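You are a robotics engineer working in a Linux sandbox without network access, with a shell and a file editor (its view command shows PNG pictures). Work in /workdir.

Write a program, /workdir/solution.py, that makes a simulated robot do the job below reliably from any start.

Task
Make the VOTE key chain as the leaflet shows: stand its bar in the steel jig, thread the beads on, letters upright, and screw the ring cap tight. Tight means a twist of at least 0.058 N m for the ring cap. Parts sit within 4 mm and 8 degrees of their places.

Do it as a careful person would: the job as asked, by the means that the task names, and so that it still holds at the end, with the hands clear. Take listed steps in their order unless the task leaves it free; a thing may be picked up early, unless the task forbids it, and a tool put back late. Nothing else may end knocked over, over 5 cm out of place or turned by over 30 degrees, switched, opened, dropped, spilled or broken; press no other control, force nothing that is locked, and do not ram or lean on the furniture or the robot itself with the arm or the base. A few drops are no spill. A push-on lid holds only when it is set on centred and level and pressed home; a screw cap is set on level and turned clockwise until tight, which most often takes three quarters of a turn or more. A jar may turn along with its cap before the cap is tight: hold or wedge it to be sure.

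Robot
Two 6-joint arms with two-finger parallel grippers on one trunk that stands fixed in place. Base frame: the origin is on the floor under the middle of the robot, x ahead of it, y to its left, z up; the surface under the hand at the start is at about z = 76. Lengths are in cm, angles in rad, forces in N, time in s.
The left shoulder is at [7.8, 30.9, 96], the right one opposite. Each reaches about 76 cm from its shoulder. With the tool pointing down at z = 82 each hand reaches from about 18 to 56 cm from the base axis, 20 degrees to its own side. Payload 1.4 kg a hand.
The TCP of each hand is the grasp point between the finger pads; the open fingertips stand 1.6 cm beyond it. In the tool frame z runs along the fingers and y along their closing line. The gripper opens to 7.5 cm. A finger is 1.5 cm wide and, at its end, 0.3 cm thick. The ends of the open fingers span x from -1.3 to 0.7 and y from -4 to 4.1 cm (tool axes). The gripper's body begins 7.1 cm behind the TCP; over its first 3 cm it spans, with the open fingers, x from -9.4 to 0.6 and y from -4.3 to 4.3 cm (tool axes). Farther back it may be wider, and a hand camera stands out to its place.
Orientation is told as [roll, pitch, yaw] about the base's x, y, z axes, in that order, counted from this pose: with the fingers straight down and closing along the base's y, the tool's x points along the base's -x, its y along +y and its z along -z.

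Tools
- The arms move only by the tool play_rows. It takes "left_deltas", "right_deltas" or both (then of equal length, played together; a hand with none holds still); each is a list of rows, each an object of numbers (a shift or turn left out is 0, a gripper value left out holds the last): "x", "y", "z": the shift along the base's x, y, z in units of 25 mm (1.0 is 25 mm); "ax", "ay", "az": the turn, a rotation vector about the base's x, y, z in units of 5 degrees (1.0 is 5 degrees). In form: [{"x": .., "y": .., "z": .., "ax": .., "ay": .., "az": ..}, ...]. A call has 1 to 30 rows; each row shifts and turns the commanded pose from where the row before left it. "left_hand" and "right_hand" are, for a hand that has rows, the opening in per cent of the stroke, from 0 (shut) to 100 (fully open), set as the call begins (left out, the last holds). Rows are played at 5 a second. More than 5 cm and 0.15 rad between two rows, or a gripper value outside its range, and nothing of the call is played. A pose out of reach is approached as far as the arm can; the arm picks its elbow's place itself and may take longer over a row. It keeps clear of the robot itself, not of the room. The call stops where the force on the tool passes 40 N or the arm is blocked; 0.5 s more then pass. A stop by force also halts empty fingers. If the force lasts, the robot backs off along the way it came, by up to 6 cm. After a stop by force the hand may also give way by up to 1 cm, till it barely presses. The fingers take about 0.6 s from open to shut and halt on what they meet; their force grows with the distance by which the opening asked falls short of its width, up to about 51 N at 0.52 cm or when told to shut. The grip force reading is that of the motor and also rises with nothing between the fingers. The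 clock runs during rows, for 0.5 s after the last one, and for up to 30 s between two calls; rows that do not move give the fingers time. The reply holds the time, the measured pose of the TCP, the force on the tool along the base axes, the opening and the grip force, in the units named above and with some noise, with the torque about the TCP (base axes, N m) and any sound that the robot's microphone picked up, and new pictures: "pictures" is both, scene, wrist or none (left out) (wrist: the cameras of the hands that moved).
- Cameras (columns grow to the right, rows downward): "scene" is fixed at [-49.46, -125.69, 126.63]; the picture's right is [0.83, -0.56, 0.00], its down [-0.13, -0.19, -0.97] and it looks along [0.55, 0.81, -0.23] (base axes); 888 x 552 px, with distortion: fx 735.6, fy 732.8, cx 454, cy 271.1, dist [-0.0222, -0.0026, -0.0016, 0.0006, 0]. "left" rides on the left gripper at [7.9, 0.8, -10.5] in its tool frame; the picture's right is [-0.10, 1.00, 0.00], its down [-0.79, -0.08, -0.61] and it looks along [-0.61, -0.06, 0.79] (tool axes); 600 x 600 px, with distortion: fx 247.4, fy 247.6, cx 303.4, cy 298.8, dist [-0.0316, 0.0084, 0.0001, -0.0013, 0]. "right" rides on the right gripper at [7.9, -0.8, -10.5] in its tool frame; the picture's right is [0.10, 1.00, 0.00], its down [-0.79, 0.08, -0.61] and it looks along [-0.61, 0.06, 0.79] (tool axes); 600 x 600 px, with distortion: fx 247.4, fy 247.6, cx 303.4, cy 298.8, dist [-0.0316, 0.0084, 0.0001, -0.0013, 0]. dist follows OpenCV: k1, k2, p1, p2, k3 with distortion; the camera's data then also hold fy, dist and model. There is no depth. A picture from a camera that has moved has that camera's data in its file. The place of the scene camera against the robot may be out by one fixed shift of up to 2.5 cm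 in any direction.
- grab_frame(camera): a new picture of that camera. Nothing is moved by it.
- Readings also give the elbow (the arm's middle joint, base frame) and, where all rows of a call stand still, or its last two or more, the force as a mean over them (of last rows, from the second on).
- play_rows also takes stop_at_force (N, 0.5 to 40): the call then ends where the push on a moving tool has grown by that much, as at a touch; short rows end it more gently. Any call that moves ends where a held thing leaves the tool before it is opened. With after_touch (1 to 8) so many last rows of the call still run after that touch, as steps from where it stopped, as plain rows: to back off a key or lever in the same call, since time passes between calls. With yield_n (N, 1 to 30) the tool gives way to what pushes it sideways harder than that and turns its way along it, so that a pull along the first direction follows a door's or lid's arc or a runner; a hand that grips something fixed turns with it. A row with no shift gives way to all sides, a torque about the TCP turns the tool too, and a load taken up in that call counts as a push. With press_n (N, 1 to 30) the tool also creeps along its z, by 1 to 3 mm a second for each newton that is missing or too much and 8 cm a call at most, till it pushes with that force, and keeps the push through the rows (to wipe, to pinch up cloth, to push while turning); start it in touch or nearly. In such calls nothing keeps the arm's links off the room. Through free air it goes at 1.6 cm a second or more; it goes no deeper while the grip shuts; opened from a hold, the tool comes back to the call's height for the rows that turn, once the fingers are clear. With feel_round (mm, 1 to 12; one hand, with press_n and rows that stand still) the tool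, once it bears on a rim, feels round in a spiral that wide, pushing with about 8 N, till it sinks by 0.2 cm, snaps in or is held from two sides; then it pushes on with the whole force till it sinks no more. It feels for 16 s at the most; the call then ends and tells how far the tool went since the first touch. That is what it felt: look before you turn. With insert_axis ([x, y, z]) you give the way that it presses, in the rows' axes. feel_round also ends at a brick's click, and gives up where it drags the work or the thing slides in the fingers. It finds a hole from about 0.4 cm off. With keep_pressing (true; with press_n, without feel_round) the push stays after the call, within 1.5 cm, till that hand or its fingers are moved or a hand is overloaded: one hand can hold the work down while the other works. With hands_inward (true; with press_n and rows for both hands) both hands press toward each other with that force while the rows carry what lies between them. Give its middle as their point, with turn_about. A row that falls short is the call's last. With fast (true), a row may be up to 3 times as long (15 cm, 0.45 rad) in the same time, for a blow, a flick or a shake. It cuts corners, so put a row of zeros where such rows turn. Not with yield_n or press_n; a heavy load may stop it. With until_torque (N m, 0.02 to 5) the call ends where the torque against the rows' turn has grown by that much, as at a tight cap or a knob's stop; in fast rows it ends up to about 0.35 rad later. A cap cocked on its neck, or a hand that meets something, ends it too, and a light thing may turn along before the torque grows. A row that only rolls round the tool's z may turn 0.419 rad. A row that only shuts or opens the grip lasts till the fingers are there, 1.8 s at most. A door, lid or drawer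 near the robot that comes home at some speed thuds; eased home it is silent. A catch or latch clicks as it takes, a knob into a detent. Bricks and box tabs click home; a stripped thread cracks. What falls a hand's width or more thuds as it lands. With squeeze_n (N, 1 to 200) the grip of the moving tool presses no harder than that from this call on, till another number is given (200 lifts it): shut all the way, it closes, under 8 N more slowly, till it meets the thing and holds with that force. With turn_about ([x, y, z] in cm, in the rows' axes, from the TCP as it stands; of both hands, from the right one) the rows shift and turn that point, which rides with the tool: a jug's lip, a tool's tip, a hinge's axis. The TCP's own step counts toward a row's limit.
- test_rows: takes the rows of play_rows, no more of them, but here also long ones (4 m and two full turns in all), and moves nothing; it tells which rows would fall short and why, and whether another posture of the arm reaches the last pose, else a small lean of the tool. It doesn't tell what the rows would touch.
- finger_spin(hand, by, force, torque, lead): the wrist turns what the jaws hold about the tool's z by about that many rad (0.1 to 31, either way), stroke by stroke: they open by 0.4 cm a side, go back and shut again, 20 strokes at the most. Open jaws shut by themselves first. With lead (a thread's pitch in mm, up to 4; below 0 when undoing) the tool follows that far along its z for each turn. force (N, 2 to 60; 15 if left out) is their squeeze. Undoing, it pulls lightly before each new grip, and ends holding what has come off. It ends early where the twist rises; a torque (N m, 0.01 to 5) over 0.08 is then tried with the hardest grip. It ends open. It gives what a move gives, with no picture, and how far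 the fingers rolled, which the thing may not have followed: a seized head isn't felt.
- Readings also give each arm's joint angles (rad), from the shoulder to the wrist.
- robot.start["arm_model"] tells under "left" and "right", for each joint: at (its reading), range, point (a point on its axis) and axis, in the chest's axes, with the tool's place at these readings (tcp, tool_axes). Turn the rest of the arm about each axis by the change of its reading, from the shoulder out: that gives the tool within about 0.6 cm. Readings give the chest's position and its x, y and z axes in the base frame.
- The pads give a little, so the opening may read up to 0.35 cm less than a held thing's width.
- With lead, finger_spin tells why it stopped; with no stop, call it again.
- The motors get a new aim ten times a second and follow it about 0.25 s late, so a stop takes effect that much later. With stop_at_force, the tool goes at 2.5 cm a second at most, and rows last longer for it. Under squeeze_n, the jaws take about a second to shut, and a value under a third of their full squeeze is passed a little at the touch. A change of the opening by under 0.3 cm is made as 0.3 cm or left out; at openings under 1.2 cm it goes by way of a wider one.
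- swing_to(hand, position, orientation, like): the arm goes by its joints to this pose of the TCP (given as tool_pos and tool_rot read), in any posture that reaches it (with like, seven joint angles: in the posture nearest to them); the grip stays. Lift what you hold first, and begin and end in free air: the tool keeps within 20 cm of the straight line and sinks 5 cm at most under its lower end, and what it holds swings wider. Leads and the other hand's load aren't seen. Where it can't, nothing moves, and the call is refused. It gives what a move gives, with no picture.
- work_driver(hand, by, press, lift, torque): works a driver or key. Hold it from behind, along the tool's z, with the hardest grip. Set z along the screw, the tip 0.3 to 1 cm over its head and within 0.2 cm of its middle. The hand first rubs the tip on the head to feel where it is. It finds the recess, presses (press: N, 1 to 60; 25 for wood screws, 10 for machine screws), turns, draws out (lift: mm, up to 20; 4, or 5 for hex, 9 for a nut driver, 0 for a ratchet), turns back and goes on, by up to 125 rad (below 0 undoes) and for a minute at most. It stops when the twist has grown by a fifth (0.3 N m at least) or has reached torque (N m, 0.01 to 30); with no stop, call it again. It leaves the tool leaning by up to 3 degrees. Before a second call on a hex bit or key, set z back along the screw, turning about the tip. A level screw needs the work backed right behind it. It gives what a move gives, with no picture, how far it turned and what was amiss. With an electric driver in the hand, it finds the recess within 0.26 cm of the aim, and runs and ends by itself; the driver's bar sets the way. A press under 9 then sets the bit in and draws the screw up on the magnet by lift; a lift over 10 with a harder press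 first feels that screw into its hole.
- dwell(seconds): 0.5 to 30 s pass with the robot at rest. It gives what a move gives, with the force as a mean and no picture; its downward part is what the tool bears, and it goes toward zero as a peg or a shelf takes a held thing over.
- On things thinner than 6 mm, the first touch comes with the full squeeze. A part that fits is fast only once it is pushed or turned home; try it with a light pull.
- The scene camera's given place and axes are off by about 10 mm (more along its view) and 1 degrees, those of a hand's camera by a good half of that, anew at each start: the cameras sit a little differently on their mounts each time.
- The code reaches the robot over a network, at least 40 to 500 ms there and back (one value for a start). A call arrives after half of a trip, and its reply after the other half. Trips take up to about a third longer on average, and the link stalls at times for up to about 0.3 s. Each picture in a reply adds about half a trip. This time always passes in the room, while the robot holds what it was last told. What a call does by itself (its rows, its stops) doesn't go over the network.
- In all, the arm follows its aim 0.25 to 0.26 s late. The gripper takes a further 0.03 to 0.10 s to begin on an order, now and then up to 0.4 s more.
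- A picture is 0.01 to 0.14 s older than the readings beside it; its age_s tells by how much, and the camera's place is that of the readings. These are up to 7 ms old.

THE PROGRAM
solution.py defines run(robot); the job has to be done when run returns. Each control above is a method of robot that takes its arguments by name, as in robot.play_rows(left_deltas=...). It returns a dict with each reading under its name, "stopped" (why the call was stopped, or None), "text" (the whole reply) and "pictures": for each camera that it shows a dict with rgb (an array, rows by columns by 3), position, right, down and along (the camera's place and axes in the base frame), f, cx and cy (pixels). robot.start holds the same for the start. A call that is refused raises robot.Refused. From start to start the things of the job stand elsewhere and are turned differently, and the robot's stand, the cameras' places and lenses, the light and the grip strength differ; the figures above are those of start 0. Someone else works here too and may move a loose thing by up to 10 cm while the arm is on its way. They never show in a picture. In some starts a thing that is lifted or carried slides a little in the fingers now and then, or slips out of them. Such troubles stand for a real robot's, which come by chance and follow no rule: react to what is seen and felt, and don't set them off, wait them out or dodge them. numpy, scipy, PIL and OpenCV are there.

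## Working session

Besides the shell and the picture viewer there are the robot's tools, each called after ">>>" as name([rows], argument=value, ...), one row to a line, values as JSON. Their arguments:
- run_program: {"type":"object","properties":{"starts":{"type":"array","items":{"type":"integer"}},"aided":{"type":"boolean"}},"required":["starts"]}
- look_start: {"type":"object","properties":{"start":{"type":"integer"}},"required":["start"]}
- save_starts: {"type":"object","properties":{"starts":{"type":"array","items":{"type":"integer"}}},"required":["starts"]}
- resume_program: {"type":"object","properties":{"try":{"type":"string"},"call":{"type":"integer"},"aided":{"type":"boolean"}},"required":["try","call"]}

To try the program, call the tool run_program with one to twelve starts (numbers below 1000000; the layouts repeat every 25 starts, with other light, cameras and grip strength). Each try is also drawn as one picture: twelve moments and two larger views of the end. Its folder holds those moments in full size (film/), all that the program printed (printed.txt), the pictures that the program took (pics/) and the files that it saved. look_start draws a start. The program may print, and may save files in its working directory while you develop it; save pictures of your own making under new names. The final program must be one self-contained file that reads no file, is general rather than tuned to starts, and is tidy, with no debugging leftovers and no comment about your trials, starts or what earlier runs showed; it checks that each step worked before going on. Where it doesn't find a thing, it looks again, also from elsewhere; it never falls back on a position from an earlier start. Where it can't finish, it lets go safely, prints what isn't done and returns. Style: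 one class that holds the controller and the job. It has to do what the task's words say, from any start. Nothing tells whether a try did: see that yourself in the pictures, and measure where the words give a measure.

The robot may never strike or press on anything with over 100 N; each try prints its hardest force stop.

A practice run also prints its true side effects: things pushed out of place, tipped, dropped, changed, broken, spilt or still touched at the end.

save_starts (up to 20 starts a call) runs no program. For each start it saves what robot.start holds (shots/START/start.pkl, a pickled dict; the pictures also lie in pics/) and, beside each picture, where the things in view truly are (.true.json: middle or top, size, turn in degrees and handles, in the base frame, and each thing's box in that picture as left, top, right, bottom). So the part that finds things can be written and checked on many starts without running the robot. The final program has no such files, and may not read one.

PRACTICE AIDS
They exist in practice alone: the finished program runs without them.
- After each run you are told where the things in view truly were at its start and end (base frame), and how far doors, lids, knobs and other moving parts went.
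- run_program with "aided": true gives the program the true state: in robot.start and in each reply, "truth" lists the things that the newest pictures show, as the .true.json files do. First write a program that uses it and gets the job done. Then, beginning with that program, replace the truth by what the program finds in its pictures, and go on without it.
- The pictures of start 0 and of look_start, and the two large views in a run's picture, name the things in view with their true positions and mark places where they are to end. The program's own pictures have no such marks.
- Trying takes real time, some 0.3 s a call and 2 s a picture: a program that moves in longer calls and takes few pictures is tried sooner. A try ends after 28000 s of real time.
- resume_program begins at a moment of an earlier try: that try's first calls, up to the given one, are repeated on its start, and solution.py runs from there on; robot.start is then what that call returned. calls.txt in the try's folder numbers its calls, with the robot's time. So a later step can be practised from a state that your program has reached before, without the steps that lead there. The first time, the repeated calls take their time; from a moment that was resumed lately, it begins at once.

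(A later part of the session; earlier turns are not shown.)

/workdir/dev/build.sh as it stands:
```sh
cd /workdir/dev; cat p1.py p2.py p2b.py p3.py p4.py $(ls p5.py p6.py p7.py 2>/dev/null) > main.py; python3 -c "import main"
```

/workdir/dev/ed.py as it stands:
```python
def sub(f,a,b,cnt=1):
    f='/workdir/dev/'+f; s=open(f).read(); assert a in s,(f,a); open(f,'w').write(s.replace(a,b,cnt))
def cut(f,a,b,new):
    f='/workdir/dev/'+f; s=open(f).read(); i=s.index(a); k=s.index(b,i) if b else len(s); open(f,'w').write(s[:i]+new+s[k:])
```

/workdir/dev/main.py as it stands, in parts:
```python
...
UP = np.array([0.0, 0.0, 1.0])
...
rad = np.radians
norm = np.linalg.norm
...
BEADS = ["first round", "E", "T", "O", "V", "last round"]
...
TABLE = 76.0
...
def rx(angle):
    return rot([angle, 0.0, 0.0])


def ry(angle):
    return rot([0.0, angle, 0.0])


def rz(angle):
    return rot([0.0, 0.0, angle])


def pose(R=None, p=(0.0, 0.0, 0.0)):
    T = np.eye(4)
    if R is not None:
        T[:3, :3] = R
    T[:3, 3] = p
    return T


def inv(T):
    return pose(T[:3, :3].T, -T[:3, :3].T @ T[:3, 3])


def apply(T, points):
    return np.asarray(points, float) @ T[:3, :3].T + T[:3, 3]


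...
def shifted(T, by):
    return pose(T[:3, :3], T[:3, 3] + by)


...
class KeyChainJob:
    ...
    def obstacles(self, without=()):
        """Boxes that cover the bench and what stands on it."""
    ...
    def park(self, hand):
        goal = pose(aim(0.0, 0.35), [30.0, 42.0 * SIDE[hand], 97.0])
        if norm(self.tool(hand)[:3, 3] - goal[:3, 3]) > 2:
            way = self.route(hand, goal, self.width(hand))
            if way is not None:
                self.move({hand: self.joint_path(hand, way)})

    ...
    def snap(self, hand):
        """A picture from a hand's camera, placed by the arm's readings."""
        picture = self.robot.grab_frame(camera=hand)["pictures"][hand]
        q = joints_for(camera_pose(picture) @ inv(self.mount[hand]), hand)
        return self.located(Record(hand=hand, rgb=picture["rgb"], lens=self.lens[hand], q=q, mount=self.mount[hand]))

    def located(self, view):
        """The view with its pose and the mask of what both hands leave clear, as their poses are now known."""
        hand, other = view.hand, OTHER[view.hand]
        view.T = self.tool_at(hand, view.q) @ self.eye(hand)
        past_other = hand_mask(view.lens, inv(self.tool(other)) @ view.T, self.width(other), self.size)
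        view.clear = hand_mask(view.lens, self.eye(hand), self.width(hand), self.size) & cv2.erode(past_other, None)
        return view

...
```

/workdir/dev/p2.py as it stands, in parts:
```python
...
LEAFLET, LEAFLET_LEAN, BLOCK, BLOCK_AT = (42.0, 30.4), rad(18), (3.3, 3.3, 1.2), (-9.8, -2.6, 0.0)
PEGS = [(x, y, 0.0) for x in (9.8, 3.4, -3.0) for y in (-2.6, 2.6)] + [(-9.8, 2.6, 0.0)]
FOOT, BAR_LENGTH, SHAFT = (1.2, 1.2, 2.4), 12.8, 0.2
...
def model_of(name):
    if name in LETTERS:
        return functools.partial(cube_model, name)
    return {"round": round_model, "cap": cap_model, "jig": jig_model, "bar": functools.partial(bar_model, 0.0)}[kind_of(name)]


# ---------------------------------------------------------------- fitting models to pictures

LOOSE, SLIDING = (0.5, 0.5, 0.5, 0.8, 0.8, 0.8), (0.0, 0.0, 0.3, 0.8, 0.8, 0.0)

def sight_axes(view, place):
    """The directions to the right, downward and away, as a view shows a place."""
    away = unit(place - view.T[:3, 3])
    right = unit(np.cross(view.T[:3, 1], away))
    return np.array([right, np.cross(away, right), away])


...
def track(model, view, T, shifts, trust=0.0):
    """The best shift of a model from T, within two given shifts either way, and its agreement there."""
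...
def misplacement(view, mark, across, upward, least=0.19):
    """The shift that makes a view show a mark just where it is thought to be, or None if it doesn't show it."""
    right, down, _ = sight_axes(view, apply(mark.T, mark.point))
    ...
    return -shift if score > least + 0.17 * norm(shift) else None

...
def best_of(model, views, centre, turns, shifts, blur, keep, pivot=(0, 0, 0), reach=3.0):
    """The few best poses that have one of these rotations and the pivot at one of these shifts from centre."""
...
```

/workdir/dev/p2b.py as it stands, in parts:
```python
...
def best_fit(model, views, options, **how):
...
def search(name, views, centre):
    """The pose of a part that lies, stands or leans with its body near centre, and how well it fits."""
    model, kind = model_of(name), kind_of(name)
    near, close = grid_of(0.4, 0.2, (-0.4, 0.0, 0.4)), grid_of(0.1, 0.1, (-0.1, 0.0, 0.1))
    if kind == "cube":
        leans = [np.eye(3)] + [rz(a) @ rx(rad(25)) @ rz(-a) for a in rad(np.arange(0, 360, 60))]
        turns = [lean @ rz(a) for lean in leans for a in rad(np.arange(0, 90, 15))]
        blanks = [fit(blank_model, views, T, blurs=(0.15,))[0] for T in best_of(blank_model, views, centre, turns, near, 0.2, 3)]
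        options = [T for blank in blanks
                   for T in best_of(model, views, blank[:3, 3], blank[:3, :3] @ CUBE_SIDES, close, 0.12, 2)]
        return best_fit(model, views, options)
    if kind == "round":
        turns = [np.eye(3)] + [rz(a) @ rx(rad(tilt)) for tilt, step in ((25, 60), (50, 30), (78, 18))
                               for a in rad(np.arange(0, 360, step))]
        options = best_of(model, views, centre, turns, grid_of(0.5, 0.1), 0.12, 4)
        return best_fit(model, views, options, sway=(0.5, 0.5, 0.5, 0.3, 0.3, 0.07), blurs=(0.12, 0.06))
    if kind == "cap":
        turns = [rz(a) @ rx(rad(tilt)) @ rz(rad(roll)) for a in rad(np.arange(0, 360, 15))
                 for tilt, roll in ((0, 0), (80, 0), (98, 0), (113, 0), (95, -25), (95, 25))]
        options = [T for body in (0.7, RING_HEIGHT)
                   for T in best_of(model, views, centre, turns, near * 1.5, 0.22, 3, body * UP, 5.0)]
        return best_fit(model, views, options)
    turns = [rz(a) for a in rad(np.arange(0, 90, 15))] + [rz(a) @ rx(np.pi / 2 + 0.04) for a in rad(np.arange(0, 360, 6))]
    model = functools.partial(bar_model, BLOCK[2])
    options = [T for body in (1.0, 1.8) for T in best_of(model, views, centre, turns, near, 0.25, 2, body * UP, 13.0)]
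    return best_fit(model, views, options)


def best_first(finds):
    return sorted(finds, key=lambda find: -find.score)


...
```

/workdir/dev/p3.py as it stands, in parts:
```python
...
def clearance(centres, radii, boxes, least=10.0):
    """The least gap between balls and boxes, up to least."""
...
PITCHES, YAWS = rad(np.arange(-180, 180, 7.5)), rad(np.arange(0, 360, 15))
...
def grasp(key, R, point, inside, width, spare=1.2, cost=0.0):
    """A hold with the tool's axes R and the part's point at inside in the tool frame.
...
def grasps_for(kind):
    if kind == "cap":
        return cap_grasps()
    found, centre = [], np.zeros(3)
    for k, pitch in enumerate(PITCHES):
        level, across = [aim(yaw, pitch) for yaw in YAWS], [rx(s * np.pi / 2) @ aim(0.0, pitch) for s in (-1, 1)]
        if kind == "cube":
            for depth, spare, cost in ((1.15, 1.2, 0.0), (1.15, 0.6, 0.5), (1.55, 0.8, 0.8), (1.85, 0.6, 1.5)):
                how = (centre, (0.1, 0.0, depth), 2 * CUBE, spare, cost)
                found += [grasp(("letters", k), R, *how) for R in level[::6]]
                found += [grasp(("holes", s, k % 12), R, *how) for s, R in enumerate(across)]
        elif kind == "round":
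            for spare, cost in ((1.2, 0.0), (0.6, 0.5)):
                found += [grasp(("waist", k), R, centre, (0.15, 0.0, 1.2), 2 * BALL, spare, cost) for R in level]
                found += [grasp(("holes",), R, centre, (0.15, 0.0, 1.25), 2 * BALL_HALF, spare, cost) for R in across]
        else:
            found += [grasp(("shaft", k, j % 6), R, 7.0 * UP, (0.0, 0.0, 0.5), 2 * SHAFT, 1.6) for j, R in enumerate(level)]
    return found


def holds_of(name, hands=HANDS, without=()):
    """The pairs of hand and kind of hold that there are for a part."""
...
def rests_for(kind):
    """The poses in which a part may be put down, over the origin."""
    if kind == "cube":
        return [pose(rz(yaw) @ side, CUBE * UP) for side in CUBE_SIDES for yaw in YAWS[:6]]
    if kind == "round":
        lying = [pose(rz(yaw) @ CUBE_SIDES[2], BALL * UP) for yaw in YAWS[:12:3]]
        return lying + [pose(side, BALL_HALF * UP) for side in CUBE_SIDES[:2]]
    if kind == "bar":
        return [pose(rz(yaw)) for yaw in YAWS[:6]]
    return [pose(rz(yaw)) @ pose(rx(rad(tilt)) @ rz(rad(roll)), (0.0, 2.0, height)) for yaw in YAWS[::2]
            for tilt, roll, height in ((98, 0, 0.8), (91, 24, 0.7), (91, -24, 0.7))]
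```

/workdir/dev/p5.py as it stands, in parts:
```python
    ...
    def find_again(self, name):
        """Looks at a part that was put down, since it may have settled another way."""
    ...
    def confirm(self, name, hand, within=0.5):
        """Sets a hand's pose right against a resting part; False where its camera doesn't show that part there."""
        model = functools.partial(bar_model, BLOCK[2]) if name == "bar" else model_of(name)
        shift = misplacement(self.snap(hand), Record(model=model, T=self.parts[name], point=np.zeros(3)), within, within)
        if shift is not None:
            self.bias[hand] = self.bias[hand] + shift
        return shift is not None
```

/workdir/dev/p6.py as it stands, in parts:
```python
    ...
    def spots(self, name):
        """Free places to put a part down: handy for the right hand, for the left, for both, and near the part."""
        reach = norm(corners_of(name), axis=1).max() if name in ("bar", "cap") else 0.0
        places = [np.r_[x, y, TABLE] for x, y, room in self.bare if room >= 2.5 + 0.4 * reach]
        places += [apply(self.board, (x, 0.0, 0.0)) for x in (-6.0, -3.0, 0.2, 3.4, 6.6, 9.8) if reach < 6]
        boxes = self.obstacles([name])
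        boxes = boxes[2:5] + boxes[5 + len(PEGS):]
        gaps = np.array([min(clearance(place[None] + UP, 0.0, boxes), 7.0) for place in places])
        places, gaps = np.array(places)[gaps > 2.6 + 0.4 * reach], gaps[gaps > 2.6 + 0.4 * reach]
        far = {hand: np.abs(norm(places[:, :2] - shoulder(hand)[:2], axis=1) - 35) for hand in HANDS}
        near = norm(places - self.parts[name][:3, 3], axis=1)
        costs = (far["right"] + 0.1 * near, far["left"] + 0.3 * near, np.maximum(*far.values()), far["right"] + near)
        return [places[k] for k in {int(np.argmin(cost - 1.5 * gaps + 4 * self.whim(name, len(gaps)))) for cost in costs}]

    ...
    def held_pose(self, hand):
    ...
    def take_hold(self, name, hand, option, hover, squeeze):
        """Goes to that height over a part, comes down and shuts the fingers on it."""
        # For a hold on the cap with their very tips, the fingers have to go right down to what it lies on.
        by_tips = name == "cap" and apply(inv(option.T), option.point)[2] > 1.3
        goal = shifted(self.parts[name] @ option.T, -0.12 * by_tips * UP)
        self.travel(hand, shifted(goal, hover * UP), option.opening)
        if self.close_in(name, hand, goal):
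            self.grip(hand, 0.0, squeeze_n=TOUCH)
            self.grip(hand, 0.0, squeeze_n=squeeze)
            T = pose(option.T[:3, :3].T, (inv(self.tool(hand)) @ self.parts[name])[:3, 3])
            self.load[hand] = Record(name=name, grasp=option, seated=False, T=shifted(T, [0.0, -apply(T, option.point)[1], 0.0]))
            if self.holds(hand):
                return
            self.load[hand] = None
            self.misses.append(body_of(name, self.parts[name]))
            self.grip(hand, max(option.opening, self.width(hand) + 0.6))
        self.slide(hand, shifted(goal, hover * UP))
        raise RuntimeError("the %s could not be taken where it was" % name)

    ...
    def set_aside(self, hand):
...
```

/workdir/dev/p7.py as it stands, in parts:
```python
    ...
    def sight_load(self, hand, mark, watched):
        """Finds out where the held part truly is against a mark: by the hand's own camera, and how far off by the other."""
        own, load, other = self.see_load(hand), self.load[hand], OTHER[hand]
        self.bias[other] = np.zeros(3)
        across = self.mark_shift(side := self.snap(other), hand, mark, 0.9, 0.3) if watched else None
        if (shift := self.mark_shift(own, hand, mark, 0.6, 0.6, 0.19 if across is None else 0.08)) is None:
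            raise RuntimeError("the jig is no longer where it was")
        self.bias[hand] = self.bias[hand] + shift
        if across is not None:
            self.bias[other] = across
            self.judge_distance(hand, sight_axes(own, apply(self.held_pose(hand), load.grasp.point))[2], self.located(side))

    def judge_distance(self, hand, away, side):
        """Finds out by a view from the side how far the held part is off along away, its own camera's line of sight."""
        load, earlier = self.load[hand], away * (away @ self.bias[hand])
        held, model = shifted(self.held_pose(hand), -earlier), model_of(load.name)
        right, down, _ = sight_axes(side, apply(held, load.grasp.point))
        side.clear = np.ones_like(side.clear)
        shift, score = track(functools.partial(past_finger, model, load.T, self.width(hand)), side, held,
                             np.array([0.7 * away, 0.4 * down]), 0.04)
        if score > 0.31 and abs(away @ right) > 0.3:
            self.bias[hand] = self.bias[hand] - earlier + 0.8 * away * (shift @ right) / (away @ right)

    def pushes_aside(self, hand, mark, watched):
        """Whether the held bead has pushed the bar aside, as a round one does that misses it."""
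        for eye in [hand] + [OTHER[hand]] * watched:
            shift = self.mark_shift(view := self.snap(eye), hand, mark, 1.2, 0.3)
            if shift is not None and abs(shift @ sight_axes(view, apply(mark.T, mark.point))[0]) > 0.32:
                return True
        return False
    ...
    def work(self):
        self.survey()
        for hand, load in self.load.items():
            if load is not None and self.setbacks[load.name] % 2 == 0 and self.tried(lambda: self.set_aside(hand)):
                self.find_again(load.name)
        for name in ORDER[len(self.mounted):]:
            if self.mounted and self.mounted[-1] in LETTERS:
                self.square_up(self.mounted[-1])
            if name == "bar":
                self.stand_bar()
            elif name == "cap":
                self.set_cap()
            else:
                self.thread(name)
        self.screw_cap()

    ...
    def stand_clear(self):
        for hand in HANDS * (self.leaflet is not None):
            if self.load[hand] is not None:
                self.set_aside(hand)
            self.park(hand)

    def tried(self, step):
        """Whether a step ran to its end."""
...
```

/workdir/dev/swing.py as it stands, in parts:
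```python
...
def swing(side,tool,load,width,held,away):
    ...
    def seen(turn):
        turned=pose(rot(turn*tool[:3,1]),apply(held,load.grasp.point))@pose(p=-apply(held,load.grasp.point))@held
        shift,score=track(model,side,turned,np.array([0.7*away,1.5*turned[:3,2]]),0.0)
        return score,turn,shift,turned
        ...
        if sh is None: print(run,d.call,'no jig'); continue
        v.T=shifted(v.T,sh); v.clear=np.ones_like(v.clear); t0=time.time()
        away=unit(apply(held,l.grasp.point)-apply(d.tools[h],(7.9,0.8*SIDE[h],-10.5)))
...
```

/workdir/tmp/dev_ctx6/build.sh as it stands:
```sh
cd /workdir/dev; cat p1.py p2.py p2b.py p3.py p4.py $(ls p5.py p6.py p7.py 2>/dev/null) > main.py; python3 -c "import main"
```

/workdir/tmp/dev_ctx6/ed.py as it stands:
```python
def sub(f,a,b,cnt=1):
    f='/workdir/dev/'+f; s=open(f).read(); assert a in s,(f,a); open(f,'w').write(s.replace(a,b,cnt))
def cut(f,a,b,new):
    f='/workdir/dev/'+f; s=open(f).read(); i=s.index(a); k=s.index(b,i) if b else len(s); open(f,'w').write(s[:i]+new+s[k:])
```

View /workdir/tmp/a.jpg

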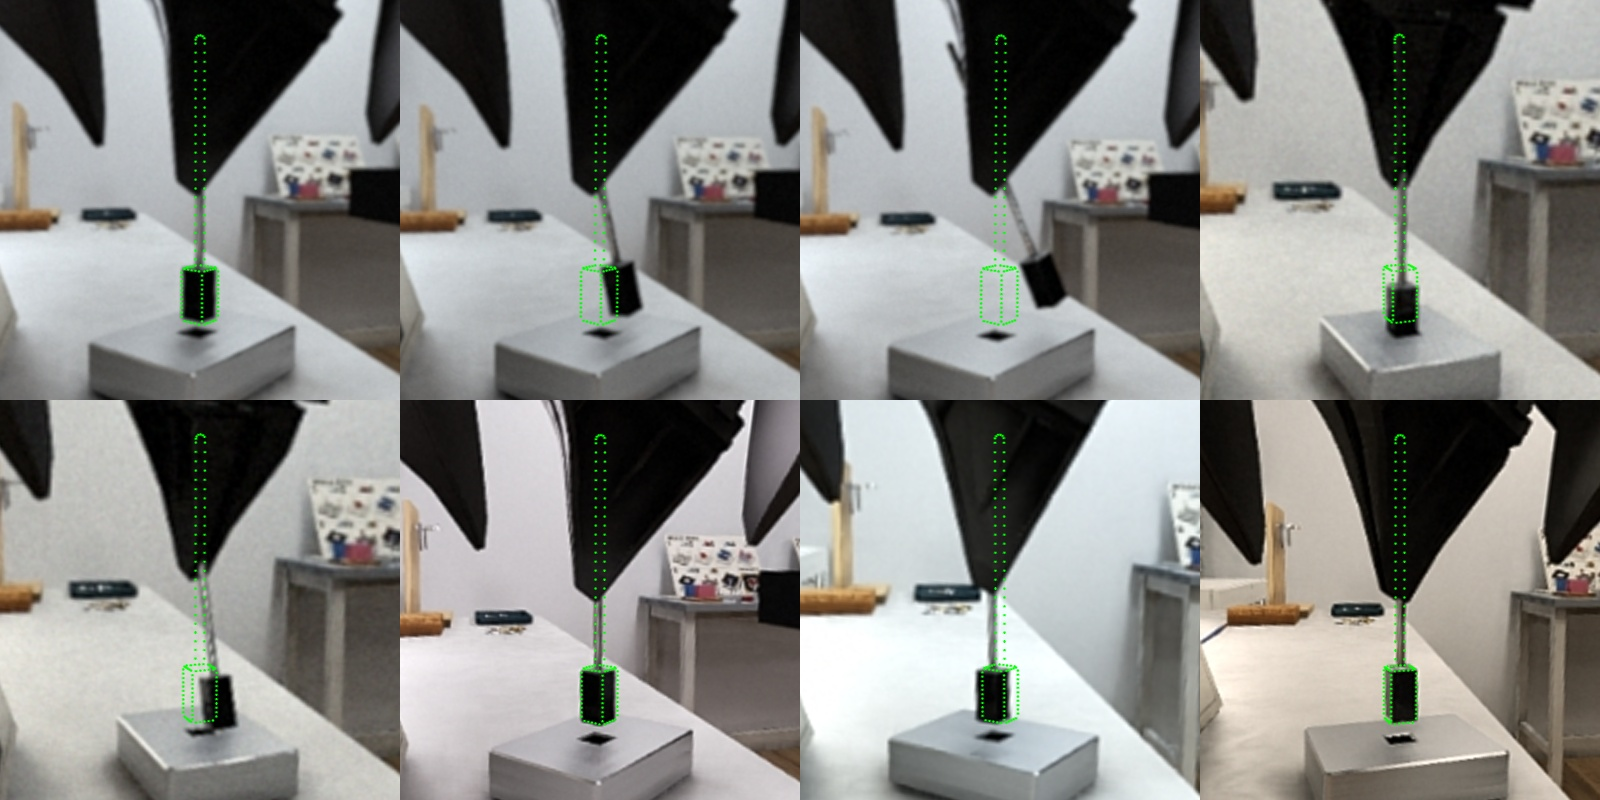

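```bash
cd /workdir; sed -i 's/v.clear=np.ones_like(v.clear); t0/v.clear=cv2.erode(v.clear,np.ones((5,5),np.uint8)); t0/' dev/swing.py; sed -i 's/np.array(\[0.7\*away,1.5\*turned\[:3,2\]\]),0.0)/np.array([0.5*away,1.5*turned[:3,2]]),0.0)/' dev/swing.py; ./py dev/swing.py 035_start28 035_start37 $(ls runs | grep -E '^03[234]')
```

```text
035_start28 152 s 0.53/0.53 turn -1 tilt 1.1 true 0 away -1.8 slide -0.7 err [-1.9  0.4 -0.1] ang 174 1.7s
035_start28 155 s 0.57/0.57 turn -1 tilt 1.1 true 0 away -1.6 slide -3.1 err [-1.5 -1.3 -1.1] ang 174 2.0s
035_start28 159 s 0.53/0.15 turn 12 tilt 11.6 true 12 away 1.0 slide 0.9 err [0.2 1.9 0.4] ang 175 1.7s
035_start28 162 s 0.50/0.17 turn 13 tilt 12.7 true 12 away 0.2 slide -0.6 err [-0.5  0.4  0.3] ang 174 1.7s
035_start28 165 s 0.51/0.17 turn 12 tilt 11.6 true 12 away 0.1 slide 0.9 err [-0.5  1.2  0.4] ang 174 2.1s
035_start28 168 s 0.53/0.17 turn 12 tilt 11.7 true 12 away -0.6 slide -0.6 err [-0.9 -0.2 -0.6] ang 175 1.9s
035_start28 173 s 0.51/0.05 turn 22 tilt 21.7 true 22 away 0.5 slide 1.2 err [ 0.2  3.  -0. ] ang 174 1.8s
035_start28 176 s 0.49/0.07 turn 22 tilt 21.7 true 22 away -0.3 slide 1.5 err [0.2 1.6 0.6] ang 174 1.5s
035_start37 152 s 0.68/0.67 turn -2 tilt 1.9 true 0 away 1.1 slide -8.8 err [ 0.6  0.2 -0. ] ang 127 1.2s
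035_start37 155 s 0.64/0.64 turn -1 tilt 1.0 true 0 away 0.5 slide -8.1 err [ 1.2 -0.4  1.1] ang 127 1.1s
035_start37 158 s 0.61/0.60 turn -1 tilt 1.0 true 0 away 0.0 slide -7.8 err [ 1.4 -0.3  1.6] ang 127 1.2s
035_start37 162 s 0.67/0.66 turn 2 tilt 1.4 true 2 away 0.5 slide -7.5 err [ 1.6 -2.  -0.1] ang 127 1.1s
035_start37 165 s 0.66/0.65 turn 1 tilt 0.4 true 2 away -2.1 slide -6.5 err [0.3 0.9 0.7] ang 126 1.2s
035_start37 169 s 0.56/0.20 turn 11 tilt 10.3 true 11 away 0.5 slide -3.7 err [0.8 1.3 0.4] ang 127 1.2s
035_start37 172 s 0.57/0.17 turn 11 tilt 10.3 true 11 away 0.6 slide -3.5 err [-0.   1.3  0.4] ang 127 1.1s
035_start37 175 s 0.58/0.26 turn 12 tilt 11.3 true 11 away 1.5 slide -1.9 err [-0.2 -0.3  0.6] ang 127 1.5s
032_start11 81 s 0.58/0.58 turn 0 tilt 0.4 true 0 away 1.5 slide 0.3 err [-0.3  1.4 -0.5] ang 141 1.8s
032_start14 81 s 0.63/0.63 turn 0 tilt 0.4 true 0 away -0.2 slide -1.9 err [-1.1 -1.1 -0.6] ang 171 1.7s
032_start4 161 s 0.57/0.57 turn 0 tilt 0.1 true 0 away 1.5 slide 0.9 err [-0.   0.3  1.5] ang 146 1.5s
032_start5 79 s 0.54/0.54 turn 0 tilt 0.3 true 1 away -0.4 slide -1.6 err [-0.5 -0.4 -0.9] ang 173 1.6s
032_start7 79 s 0.54/0.53 turn 1 tilt 0.9 true 1 away 0.6 slide -2.8 err [-0.2 -0.2 -3.2] ang 150 1.7s
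032_start9 79 s 0.61/0.61 turn 0 tilt 0.4 true 1 away 1.5 slide -0.9 err [0.5 2.2 0.3] ang 163 1.8s
033_start13 79 s 0.56/0.54 turn 1 tilt 0.9 true 0 away 3.0 slide -3.1 err [ 0.4  2.8 -3.9] ang 151 1.9s
033_start15 81 s 0.62/0.61 turn 1 tilt 1.1 true 0 away 1.7 slide 0.0 err [ 1.   0.8 -0.1] ang 164 2.1s
033_start17 79 s 0.62/0.60 turn 1 tilt 1.2 true 0 away 2.2 slide -1.0 err [ 1.4  0.8 -0.7] ang 150 1.9s
033_start22 85 s 0.62/0.62 turn 0 tilt 0.3 true 1 away 1.0 slide -1.3 err [-0.8 -0.6 -1.3] ang 177 1.8s
033_start23 85 s 0.52/0.52 turn 0 tilt 0.2 true 0 away 1.2 slide 0.6 err [ 1.2  0.9 -0.2] ang 160 2.3s
033_start24 79 s 0.49/0.48 turn 1 tilt 1.1 true 0 away 1.9 slide 1.5 err [1.  1.2 0.7] ang 154 2.1s
034_start25 80 s 0.48/0.48 turn 0 tilt 0.2 true 0 away -0.7 slide 0.3 err [-0.4  0.6 -0.1] ang 144 2.3s
034_start26 81 s 0.46/0.46 turn 0 tilt 0.1 true 0 away 1.7 slide 0.6 err [0.3 1.6 1. ] ang 141 2.3s
034_start27 81 s 0.61/0.60 turn 1 tilt 0.9 true 0 away 2.3 slide 1.5 err [ 0.8 -0.4  0.5] ang 147 1.9s
034_start33 160 s 0.53/0.53 turn 0 tilt 0.4 true 1 away 0.8 slide 0.3 err [ 0.3 -0.1 -0.3] ang 149 1.8s
034_start44 84 s 0.60/0.59 turn 1 tilt 1.0 true 0 away 1.4 slide -1.3 err [ 0.5  1.3 -0.7] ang 145 1.9s
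034_start45 84 s 0.57/0.57 turn 0 tilt 0.4 true 1 away -0.3 slide -0.3 err [-0.3 -1.   0.3] ang 148 2.1s
```

```bash
cd /workdir; cat tmp/fakeall14.txt | cut -c1-260; grep -a 'ERR mm' runs/035_start28/log.txt | cut -c1-150; grep -a 'kind=bar' runs/035_start28/log.txt | cut -c1-150
```

```text
  64  121.3 c 65.1  ERR mm jig [0 0 0] bar [0 0 0] first round [0 0 1] last round [0 0 0] E [0 1 1] cap [-1  1  0] V [0 0 1] T [0 0 1] O [0 0 1]
 147  291.3 c108.8  ERR mm bar [  0  -3 -79] jig [0 0 0] first round [0 0 0] last round [0 0 1] E [0 0 1] cap [0 0 0] V [0 0 1] T [0 0 1] O [0 0 1]
 298  615.6 c179.0  ERR mm jig [ 0 -1  0] first round [0 0 0] last round [0 0 0] E [0 1 0] cap [-1  0  0] V [0 0 1] T [0 1 0] O [0 0 0] bar [1 2 2]
 381  793.1 c238.1  ERR mm jig [ 0 -1  0] first round [0 0 0] last round [0 0 0] E [0 0 1] cap [-1  1  0] V [0 0 0] T [0 0 1] O [0 0 0] bar [ 0  0 -1]
 520 1080.2 c314.7  ERR mm jig [0 0 0] first round [0 0 0] last round [0 0 1] E [0 0 0] cap [0 0 0] V [0 0 1] T [0 1 0] O [0 0 0] bar [-1  0  0]
 672 1400.6 c406.9  ERR mm jig [0 0 0] first round [0 0 0] last round [0 0 0] E [0 1 1] cap [0 0 0] V [0 0 0] T [0 0 1] O [0 0 1] bar [ 1 -1  1]
  21   22.6 c 20.6         = recognise {kind=bar place=[47.83  6.22 78.3 ] score=0.48}
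  64  121.3 c 44.5         = recognise {kind=bar place=[47.84  6.3  78.3 ] score=0.52}
 292  579.2 c170.5         = recognise {kind=bar place=[42.25 -8.   79.  ] score=0.39}
 292  579.2 c170.5       = identify ({kind=bar place=[42.25 -8.   79.  ] score=0.39})
 292  579.2 c176.0         = recognise {kind=bar place=[41.65 -7.6  79.  ] score=0.35}
 292  579.2 c176.0       = identify ({kind=bar place=[41.65 -7.6  79.  ] score=0.35})
 298  615.6 c179.0         = recognise {kind=bar place=[42.25 -8.   79.  ] score=0.39}
 298  615.6 c179.0     = look_for ({kind=bar place=[42.25 -8.   79.  ] score=0.39},{kind=bar place=[41.65 -7.6  79.  ] score=0.35})
 369  742.7 c225.1         = recognise {kind=bar place=[41.99 -7.67 79.27] score=0.37}
 369  742.7 c225.1       = identify ({kind=bar place=[41.99 -7.67 79.27] score=0.37})
 369  742.7 c229.6         = recognise {kind=bar place=[42.25 -8.06 79.  ] score=0.36}
 369  742.7 c229.7       = identify ({kind=bar place=[42.25 -8.06 79.  ] score=0.36})
 375  782.0 c235.1         = recognise {kind=bar place=[41.99 -7.67 79.27] score=0.31}
 375  782.0 c235.1       = identify ({kind=bar place=[41.99 -7.67 79.27] score=0.31})
 381  793.1 c238.1         = recognise {kind=bar place=[42.25 -8.06 79.  ] score=0.36}
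 381  793.1 c238.1     = look_for ({kind=bar place=[41.99 -7.67 79.27] score=0.37},{kind=bar place=[42.25 -8.06 79.  ] score=0.36},{kind=bar place=[41
 452  916.1 c287.3         = recognise {kind=bar place=[41.97 -7.85 78.94] score=0.36}
 452  916.1 c287.3       = identify ({kind=bar place=[41.97 -7.85 78.94] score=0.36})
 458  955.5 c293.4         = recognise {kind=bar place=[41.97 -7.85 78.94] score=0.28}
 458  955.5 c293.4       = identify ({kind=bar place=[41.97 -7.85 78.94] score=0.28})
 458  955.5 c293.4     = look_for ({kind=bar place=[41.97 -7.85 78.94] score=0.36},{kind=bar place=[41.97 -7.85 78.94] score=0.28})
 514 1064.4 c311.7         = recognise {kind=bar place=[42.05 -7.88 79.  ] score=0.36}
 514 1064.4 c311.7       = identify ({kind=bar place=[42.05 -7.88 79.  ] score=0.36})
 520 1080.2 c314.7         = recognise {kind=bar place=[42.05 -7.88 79.  ] score=0.28}
 520 1080.2 c314.7       = identify ({kind=bar place=[42.05 -7.88 79.  ] score=0.28})
 520 1080.2 c314.7     = look_for ({kind=bar place=[42.05 -7.88 79.  ] score=0.36},{kind=bar place=[42.05 -7.88 79.  ] score=0.28})
 591 1204.3 c369.9         = recognise {kind=bar place=[41.82 -7.85 79.1 ] score=0.35}
 591 1204.3 c369.9       = identify ({kind=bar place=[41.82 -7.85 79.1 ] score=0.35})
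 591 1204.3 c374.9         = recognise {kind=bar place=[42.25 -8.09 79.  ] score=0.36}
 591 1204.3 c375.0       = identify ({kind=bar place=[42.25 -8.09 79.  ] score=0.36})
 597 1243.7 c379.6         = recognise {kind=bar place=[42.25 -8.09 79.  ] score=0.30}
 597 1243.7 c379.6       = identify ({kind=bar place=[42.25 -8.09 79.  ] score=0.30})
 603 1254.1 c382.5         = recognise {kind=bar place=[41.82 -7.85 79.1 ] score=0.34}
 603 1254.1 c382.5       = identify ({kind=bar place=[41.82 -7.85 79.1 ] score=0.34})
 659 1363.5 c399.9         = recognise {kind=bar place=[47.85  6.11 77.6 ] score=0.21}
 659 1363.5 c402.6         = recognise {kind=bar place=[41.65 -7.89 79.  ] score=0.29}
 659 1363.5 c402.6       = identify ({kind=bar place=[47.85  6.11 77.6 ] score=0.21},{kind=bar place=[41.65 -7.89 79.  ] score=0.29})
 665 1381.1 c405.2         = recognise {kind=bar place=[41.65 -7.89 79.  ] score=0.32}
 665 1381.1 c405.2       = identify ({kind=bar place=[41.65 -7.89 79.  ] score=0.32})
 672 1400.6 c406.9     = look_for ({kind=bar place=[47.85  6.11 77.6 ] score=0.21},{kind=bar place=[41.65 -7.89 79.  ] score=0.29},{kind=bar place=[41
```

```bash
cd /workdir; cat > tmp/e19.py <<'E'
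from ed import *
cut('p2b.py','''    turns = [rz(a) for a in rad(np.arange(0, 90, 15))] + [rz(a) @ rx(np.pi / 2 + 0.04)''','''

def best_first''','''    upright = [rz(a) for a in rad(np.arange(0, 90, 15))]
    fallen = [rz(a) @ rx(rad(tilt)) for a in rad(np.arange(0, 360, 6)) for tilt in (92, 102)]
    finds = []
    for turns in (upright, fallen):
        model = resting_model(name, turns[0])
        options = [T for body in (1.0, 1.8) for T in best_of(model, views, centre, turns, near, 0.25, 2, body * UP, 13.0)]
        finds.append(best_fit(model, views, options))
    return max(finds, key=lambda found: found[1])
''')
sub('p2.py','''

# ---------------------------------------------------------------- fitting models to pictures''','''

def resting_model(name, T):
    """The model of a part that rests at T; an upright bar has its foot in a block."""
    return functools.partial(bar_model, BLOCK[2]) if name == "bar" and T[2, 2] > 0.9 else model_of(name)


# ---------------------------------------------------------------- fitting models to pictures''')
sub('p5.py','''        model = functools.partial(bar_model, BLOCK[2]) if name == "bar" else model_of(name)
        shift = misplacement(self.snap(hand), Record(model=model, T=self.parts[name], point=np.zeros(3)), within, within)
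''','''        mark = Record(model=resting_model(name, self.parts[name]), T=self.parts[name], point=np.zeros(3))
        shift = misplacement(self.snap(hand), mark, within, within)
''')
sub('p3.py','''2 * SHAFT, 1.6) for j, R in enumerate(level)]
''','''2 * SHAFT, 1.6) for j, R in enumerate(level)]
            # A bar that lies flat can only be taken by the fingers' very tips, next to its foot.
            found += [grasp(("neck", k, j % 6), R, 3.6 * UP, (0.05, 0.0, 1.32), 2 * SHAFT, 1.2, 5.0)
                      for j, R in enumerate(level) if rad(44) < pitch < rad(121) or rad(-121) < pitch < rad(-52)]
''')
sub('p3.py','''        return [pose(rz(yaw)) for yaw in YAWS[:6]]
''','''        return [pose(rz(yaw)) for yaw in YAWS[:6]] + [pose(rz(yaw)) @ pose(rx(rad(92)), (0.0, 6.4, 0.7)) for yaw in YAWS[::2]]
''')
cut('p6.py','''        reach = norm(corners_of''','''        far = {hand''','''        need, boxes = {"bar": 6.5, "cap": 4.3}.get(name, 2.5), self.obstacles([name])
        places = [np.r_[x, y, TABLE] for x, y, room in self.bare if room >= need]
        places += [apply(self.board, (x, 0.0, 0.0)) for x in (-6.0, -3.0, 0.2, 3.4, 6.6, 9.8) if name != "bar"]
        gaps = np.array([clearance(place[None] + UP, 0.0, boxes[2:5] + boxes[5 + len(PEGS):], 7.0) for place in places])
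        if not any(free := gaps > need + 0.1):
            return []
        places, gaps = np.array(places)[free], gaps[free]
''')
sub('p6.py','''        # For a hold on the cap with their very tips, the fingers have to go right down to what it lies on.
        by_tips = name == "cap" and apply''','''        # For a hold on the cap or the bar with their very tips, the fingers have to go right down to what it lies on.
        by_tips = name not in BEADS and apply''')
sub('p7.py','''            self.bias[other] = across
            self.judge_distance(hand, sight_axes(own, apply(self.held_pose(hand), load.grasp.point))[2], self.located(side))
''','''            self.bias[other] = across
            self.located(side)
            if load.name == "bar":
                self.judge_swing(hand, side)
            self.judge_distance(hand, sight_axes(own, apply(self.held_pose(hand), load.grasp.point))[2], side)

    def judge_swing(self, hand, side):
        """Finds out by a view from the side whether the held bar has swung or slid between the fingers."""
        def seen(turn):
            T = tool @ pad @ pose(ry(turn)) @ inv(pad) @ load.T
            shift, score = track(model_of("bar"), side, T, np.array([0.4 * sight_axes(side, T[:3, 3])[0], 1.5 * T[:3, 2]]))
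            return Record(score=score, turn=turn, slid=shift @ T[:3, 2], T=T)

        load, tool = self.load[hand], self.tool(hand)
        pad, side.clear = pose(p=apply(inv(load.grasp.T), load.grasp.point)), cv2.erode(side.clear, None, iterations=2)
        rough = best_first(map(seen, rad(np.arange(-36, 37, 3))))[0]
        find = best_first(map(seen, rough.turn + rad(np.arange(-2, 3))))[0]
        if find.score > 0.4 and (abs(find.turn) > rad(2.5) or abs(find.slid) > 0.45):
            load.T = inv(tool) @ shifted(find.T, find.slid * find.T[:3, 2])
''')
sub('p7.py','''            if load is not None and self.setbacks[load.name] % 2 == 0 and self.tried(lambda: self.set_aside(hand)):
                self.find_again(load.name)
''','''            # A part that a trouble has left in the fingers is taken anew; the bar, which topples easily, only after several.
            if load is not None and (load.name != "bar" or self.setbacks["bar"] > 1) and self.tried(lambda: self.set_aside(hand)):
                self.find_again(load.name)
''')
sub('p7.py','''            if self.load[hand] is not None:
                self.set_aside(hand)
            self.park(hand)
''','''            if self.load[hand] is not None:
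                self.tried(lambda: self.set_aside(hand))
            self.park(hand)
''')
E
PYTHONPATH=/workdir/dev python3 tmp/e19.py; bash dev/build.sh; cat dev/offplan.py dev/capdry.py; cat tmp/f0.txt tmp/f1.txt | cut -c1-250
```

```text
from wrap import *
import wrap
wrap.log=lambda *a:None
CK={s:'/workdir/runs/%s_start%d/ck_survey.pkl'%('011' if s in(0,1,2,7) else '008' if s==4 else '012' if s in (5,6,8,9,10,11,12,13,14) else '013',s) for s in range(25)}
def load(path):
    j=KeyChainJob.__new__(KeyChainJob); d,_,_=pickle.load(open(CK.get(path,path),'rb')); vars(j).update(defaults(d)); return j
def pit(T): return 'yaw%.0f pitch%.0f roll%.0f'%(np.degrees(heading(np.cross(T[:3,1],UP))),np.degrees(np.arctan2(-T[2,0],-T[2,2])),np.degrees(np.arcsin(T[2,1])))
def mount_all(j):
    bar=j.parts['bar']=j.parts['jig']@pose(p=-SOCKET_DEPTH*UP); z=FOOT[2]; j.mounted=['bar']
    for n in BEADS:
        h=CUBE if n in LETTERS else BALL_HALF; j.parts[n]=bar@pose(p=(z+h)*UP); z+=2*h; j.mounted.append(n)
def chain(j,name,goals,**how):
    out=[]
    for k in range(5):
        t=time.time()
        try: s=j.plan(name,goals,**how)
        except RuntimeError as e: out.append('FAIL'); break
        out.append('%s %s c%.1f %s -> %s %s (%.1fs)'%(s.hand[0],s.grasp.key,s.grasp.cost,pit(j.parts[name]@s.grasp.T),s.to[:2,3].round(0),pit(s.to@s.grasp.T),time.time()-t))
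        j.parts[name]=s.to
        if s.final: break
    return out
# cap-only dry run
from fake import *
import main
if '-n' in sys.argv:
    g=[o for o in main.grasps_for('cap') if o.key[0] not in('wire','rim')]; main.grasps_for('cap')[:]=g
for a in sys.argv[1:]:
    if a[0]=='-': continue
    j=load(int(a))
    if a=='21': j.parts['O']=pose(p=[55.7,3.0,77.65])
    mount_all(j); j.placed=7; j.screw_cap=lambda:None; T=j.parts['cap']
    print(a,'cap',T[:2,3].round(0),'tilt%.0f roll%.0f'%(np.degrees(np.arccos(T[2,2])),np.degrees(np.arcsin(T[2,0]))),'leaf%.1f'%clearance(T[None,:3,3],0.0,j.obstacles()[3:4],30),dry(j),flush=True)
0 ok bar:r [p30] firstR:r [p45] E:r [p38] T:r [p30] O:r [p30] V:r [p23] lastR:r [p23] cap:r(c2.0) WD-0.03 cap:l [p90] WD-0.02 ||||||||| calls217 rows2132 slack0.04 body1.4 77s
2 ok bar:r [p30] firstR:r [p45] E:r [p38] T:r T:r [p23] O:r [p45] V:r [p30] lastR:r(c0.5) [p30] cap:l(c0.5) [p98] WD-0.10 /|/|/|/|/|/|/|/| calls270 rows2233 slack0.07 body3.0 75s
4 ok bar:r [p30] firstR:r [p53] E:r [p38] T:r [p45] O:r [p45] V:r(c1.5) [p45] lastR:r [p23] cap:l(c2.0) [p98] WD-0.12 |/|/|/|/|/|/|/|/ calls254 rows2078 slack0.06 body1.5 93s
6 ok bar:r [p23] firstR:r [p45] E:r E:r [p53] T:r [p23] O:r(c0.8) [p23] V:r [p60] lastR:r [p30] cap:l cap:l [p98] ||||||||| calls228 rows2264 slack0.04 body2.0 66s
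1 ok bar:r [p30] firstR:r [p53] E:l E:r [p38] T:r [p60] O:r [p52] V:r [p38] lastR:r [p38] cap:l [p90] /|/|/|/|/|/|/|/| calls270 rows2204 slack0.02 body3.0 55s
3 ok bar:r [p37] firstR:r [p45] E:r(c0.8) [p45] T:r [p75] O:l O:r [p30] V:r [p30] lastR:l(c0.5) lastR:r [p68] cap:l(c2.0) WD-0.03 cap:l [p90] |/|/|/|/|/|/|/|/| calls309 rows2401 slack0.07 body3.0 94s
5 ok bar:r [p30] firstR:r [p53] E:l E:r [p38] T:r(c0.5) [p38] O:r O:r [p15] V:r [p30] lastR:r [p30] cap:r [p90] ||||||||/ calls227 rows2105 slack0.03 body3.0 88s
7 ok bar:r [p30] firstR:r [p45] E:r [p38] T:l T:r [p68] O:r [p45] V:r(c1.5) [p68] lastR:r [p22] cap:r [p30] |||||||| calls208 rows1973 slack0.06 body2.7 52s
9 ok bar:r [p30] firstR:r [p52] E:r [p38] T:r [p30] O:l O:r [p30] V:r [p30] lastR:r [p30] cap:r(c2.0) [p82] /|||||||| calls214 rows2034 slack0.06 body3.0 52s
```

```bash
cd /workdir; cat > tmp/e20.py <<'E'
from ed import *
sub('p7.py','''                self.judge_swing(hand, side)
''','''                self.judge_swing(hand, side)
            else:
                side.clear = np.ones_like(side.clear)
''')
sub('p7.py','''        side.clear = np.ones_like(side.clear)
        shift, score = track(functools''','''        shift, score = track(functools''')
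E
PYTHONPATH=/workdir/dev python3 tmp/e20.py; bash dev/build.sh; cat dev/refeed.py
```

```text
# refeed.py RUN..: replays the sightings of each feed with the present sight_load; errors in mm (across, along own ray, up)
from replay import *
import re
M.track=W._track
def dump(run,c):
    d=pickle.load(open('/workdir/runs/%s/v%04d.pkl'%(run,c),'rb')); v=Record(**d['view']); v.rgb=cv2.imdecode(v.rgb,1); v.clear=cv2.imdecode(v.clear,0); d['view']=v; return Record(**d)
def feeds(run):
    cur=None
    for l in open('/workdir/runs/%s/log.txt'%run):
        if re.search(r'  feed ',l):
            if cur: yield cur
            cur=[]
        elif cur is not None and re.search(r'  sight_load (\w+) \{\} True',l): cur.append(int(l.split()[0]))
    if cur: yield cur
def replay(run,calls,step=None):
    j=load(last_ck(run,calls[0])); out=[]
    for k,c in enumerate(calls):
        try: own,side=dump(run,c+1),dump(run,c+2)
        except FileNotFoundError: break
        h=own.view.hand; o=OTHER[h]
        if side.view.hand!=o: break
        if k==0:
            j.parts,j.load,j.mounted=own.parts,own.load,own.mounted; j.bias={x:np.zeros(3) for x in HANDS}
            name=j.load[h].name; mark=Record(model=jig_model,T=j.parts['jig'],point=np.zeros(3)) if name=='bar' else j.bar_tip()
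        qs={h:own.view.q,o:side.view.q}; j.joints=lambda x:qs[x]; j.width=lambda x:own.widths[x]
        j.snap=lambda x:j.located(Record(**vars((own if x==h else side).view)))
        def err():
            T=j.held_pose(h); t=truth_of(own,name,T); e=mid(name,T)-apply(own.G,t['centre']); ref='jig' if name=='bar' else 'bar'
            t=truth_of(own,ref,j.parts[ref]); e=e-(mid(ref,j.parts[ref])-apply(own.G,t['centre']))
            a=unit((T[:3,3]-own.view.T[:3,3])*[1,1,0]); return np.array([np.cross(a,UP),a,UP])@e*10
        try:
            if k==0: out.append(err())
            (step or KeyChainJob.sight_load)(j,h,mark,True); out.append(err())
        except RuntimeError: out.append(np.full(3,np.nan))
        except TypeError:
            if not own.truth or truth_of(own,name,j.held_pose(h)) is None: continue
            raise
        if k>=3: break
    return name,out
def main(step=None):
    E=[]
    for run in sys.argv[1:]:
        if run[0]=='-': continue
        for calls in feeds(run):
            try: name,out=replay(run,calls,step) if (dump(run,calls[0]+1).mounted==[])==('-b' in sys.argv) else (None,[])
            except (TypeError,UnboundLocalError): continue
            if name is None: continue
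            if (name=='bar')!=('-b' in sys.argv): continue
            print(run[:3]+run[9:],name,' '.join('(%.0f,%.0f,%.0f)'%tuple(e) for e in out),flush=True); E+=out[1:]
    E=np.array(E); print('n',len(E),'fail',np.isnan(E[:,0]).sum(),'rms',np.sqrt(np.nanmean(E**2,0)),'p90',np.nanpercentile(np.abs(E),90,axis=0))
if __name__=='__main__': main()
```

```bash
cd /workdir; ./py dev/refeed.py $(ls runs | grep -E '^03[234]') -b 2>&1 | tail -22; sed -i 's/^                self.judge_swing(hand, side)/                side.clear = np.ones_like(side.clear)/' dev/main.py;  ./py dev/refeed.py $(ls runs | grep -E '^03[234]') -b 2>&1 | tail -1; bash dev/build.sh
```

```text
03211 bar (-1,-1,-0) (-0,-0,0) (0,0,0)
03214 bar (1,-1,2) (-0,-1,1) (-0,-1,2)
0324 bar (-0,-1,1) (-0,0,1) (1,0,0) (0,1,1) (-0,0,0)
0325 bar (1,-0,0) (-1,-0,-0) (-2,0,-0)
0327 bar (-0,-0,1) (-0,-0,0) (-0,-0,-0) (-0,0,0) (-0,-0,0)
0329 bar (-2,-1,1) (-1,0,2)
03313 bar (-2,-1,0) (0,1,-5) (-0,1,-1)
03315 bar (-0,0,1) (-1,1,0)
03317 bar (-1,-1,-0) (-1,1,1) (-0,0,1) (-0,1,-0) (-0,0,1)
03322 bar (2,-1,1) (-1,-0,2) (-1,-1,1) (-0,-1,-0)
03323 bar (-1,1,-0) (0,1,-0) (1,0,1)
03324 bar (-1,-0,0) (-1,1,1)
03425 bar (-0,1,-0) (0,-1,1) (-1,0,1) (-1,-0,1)
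03426 bar (-1,-1,-0) (0,0,0) (1,-0,-0) (1,-0,0) (0,-0,0)
03427 bar (0,-2,1) (-1,-0,-1) (-0,-0,-1)
03433 bar (0,-0,-1) (1,0,0) (-1,-0,1) (-0,1,1) (1,0,1)
03444 bar (0,-1,1) (-1,-0,1) (-1,-0,1) (-1,0,2) (-0,-1,1)
03445 bar (0,-0,-0) (-0,-0,-0) (-0,0,0) (0,-0,-1) (0,-1,0)
n 49 fail 0 rms [0.61 0.52 1.03] p90 [0.99 0.9  1.35]
n 49 fail 0 rms [0.6  0.51 0.77] p90 [0.98 0.84 1.31]
```

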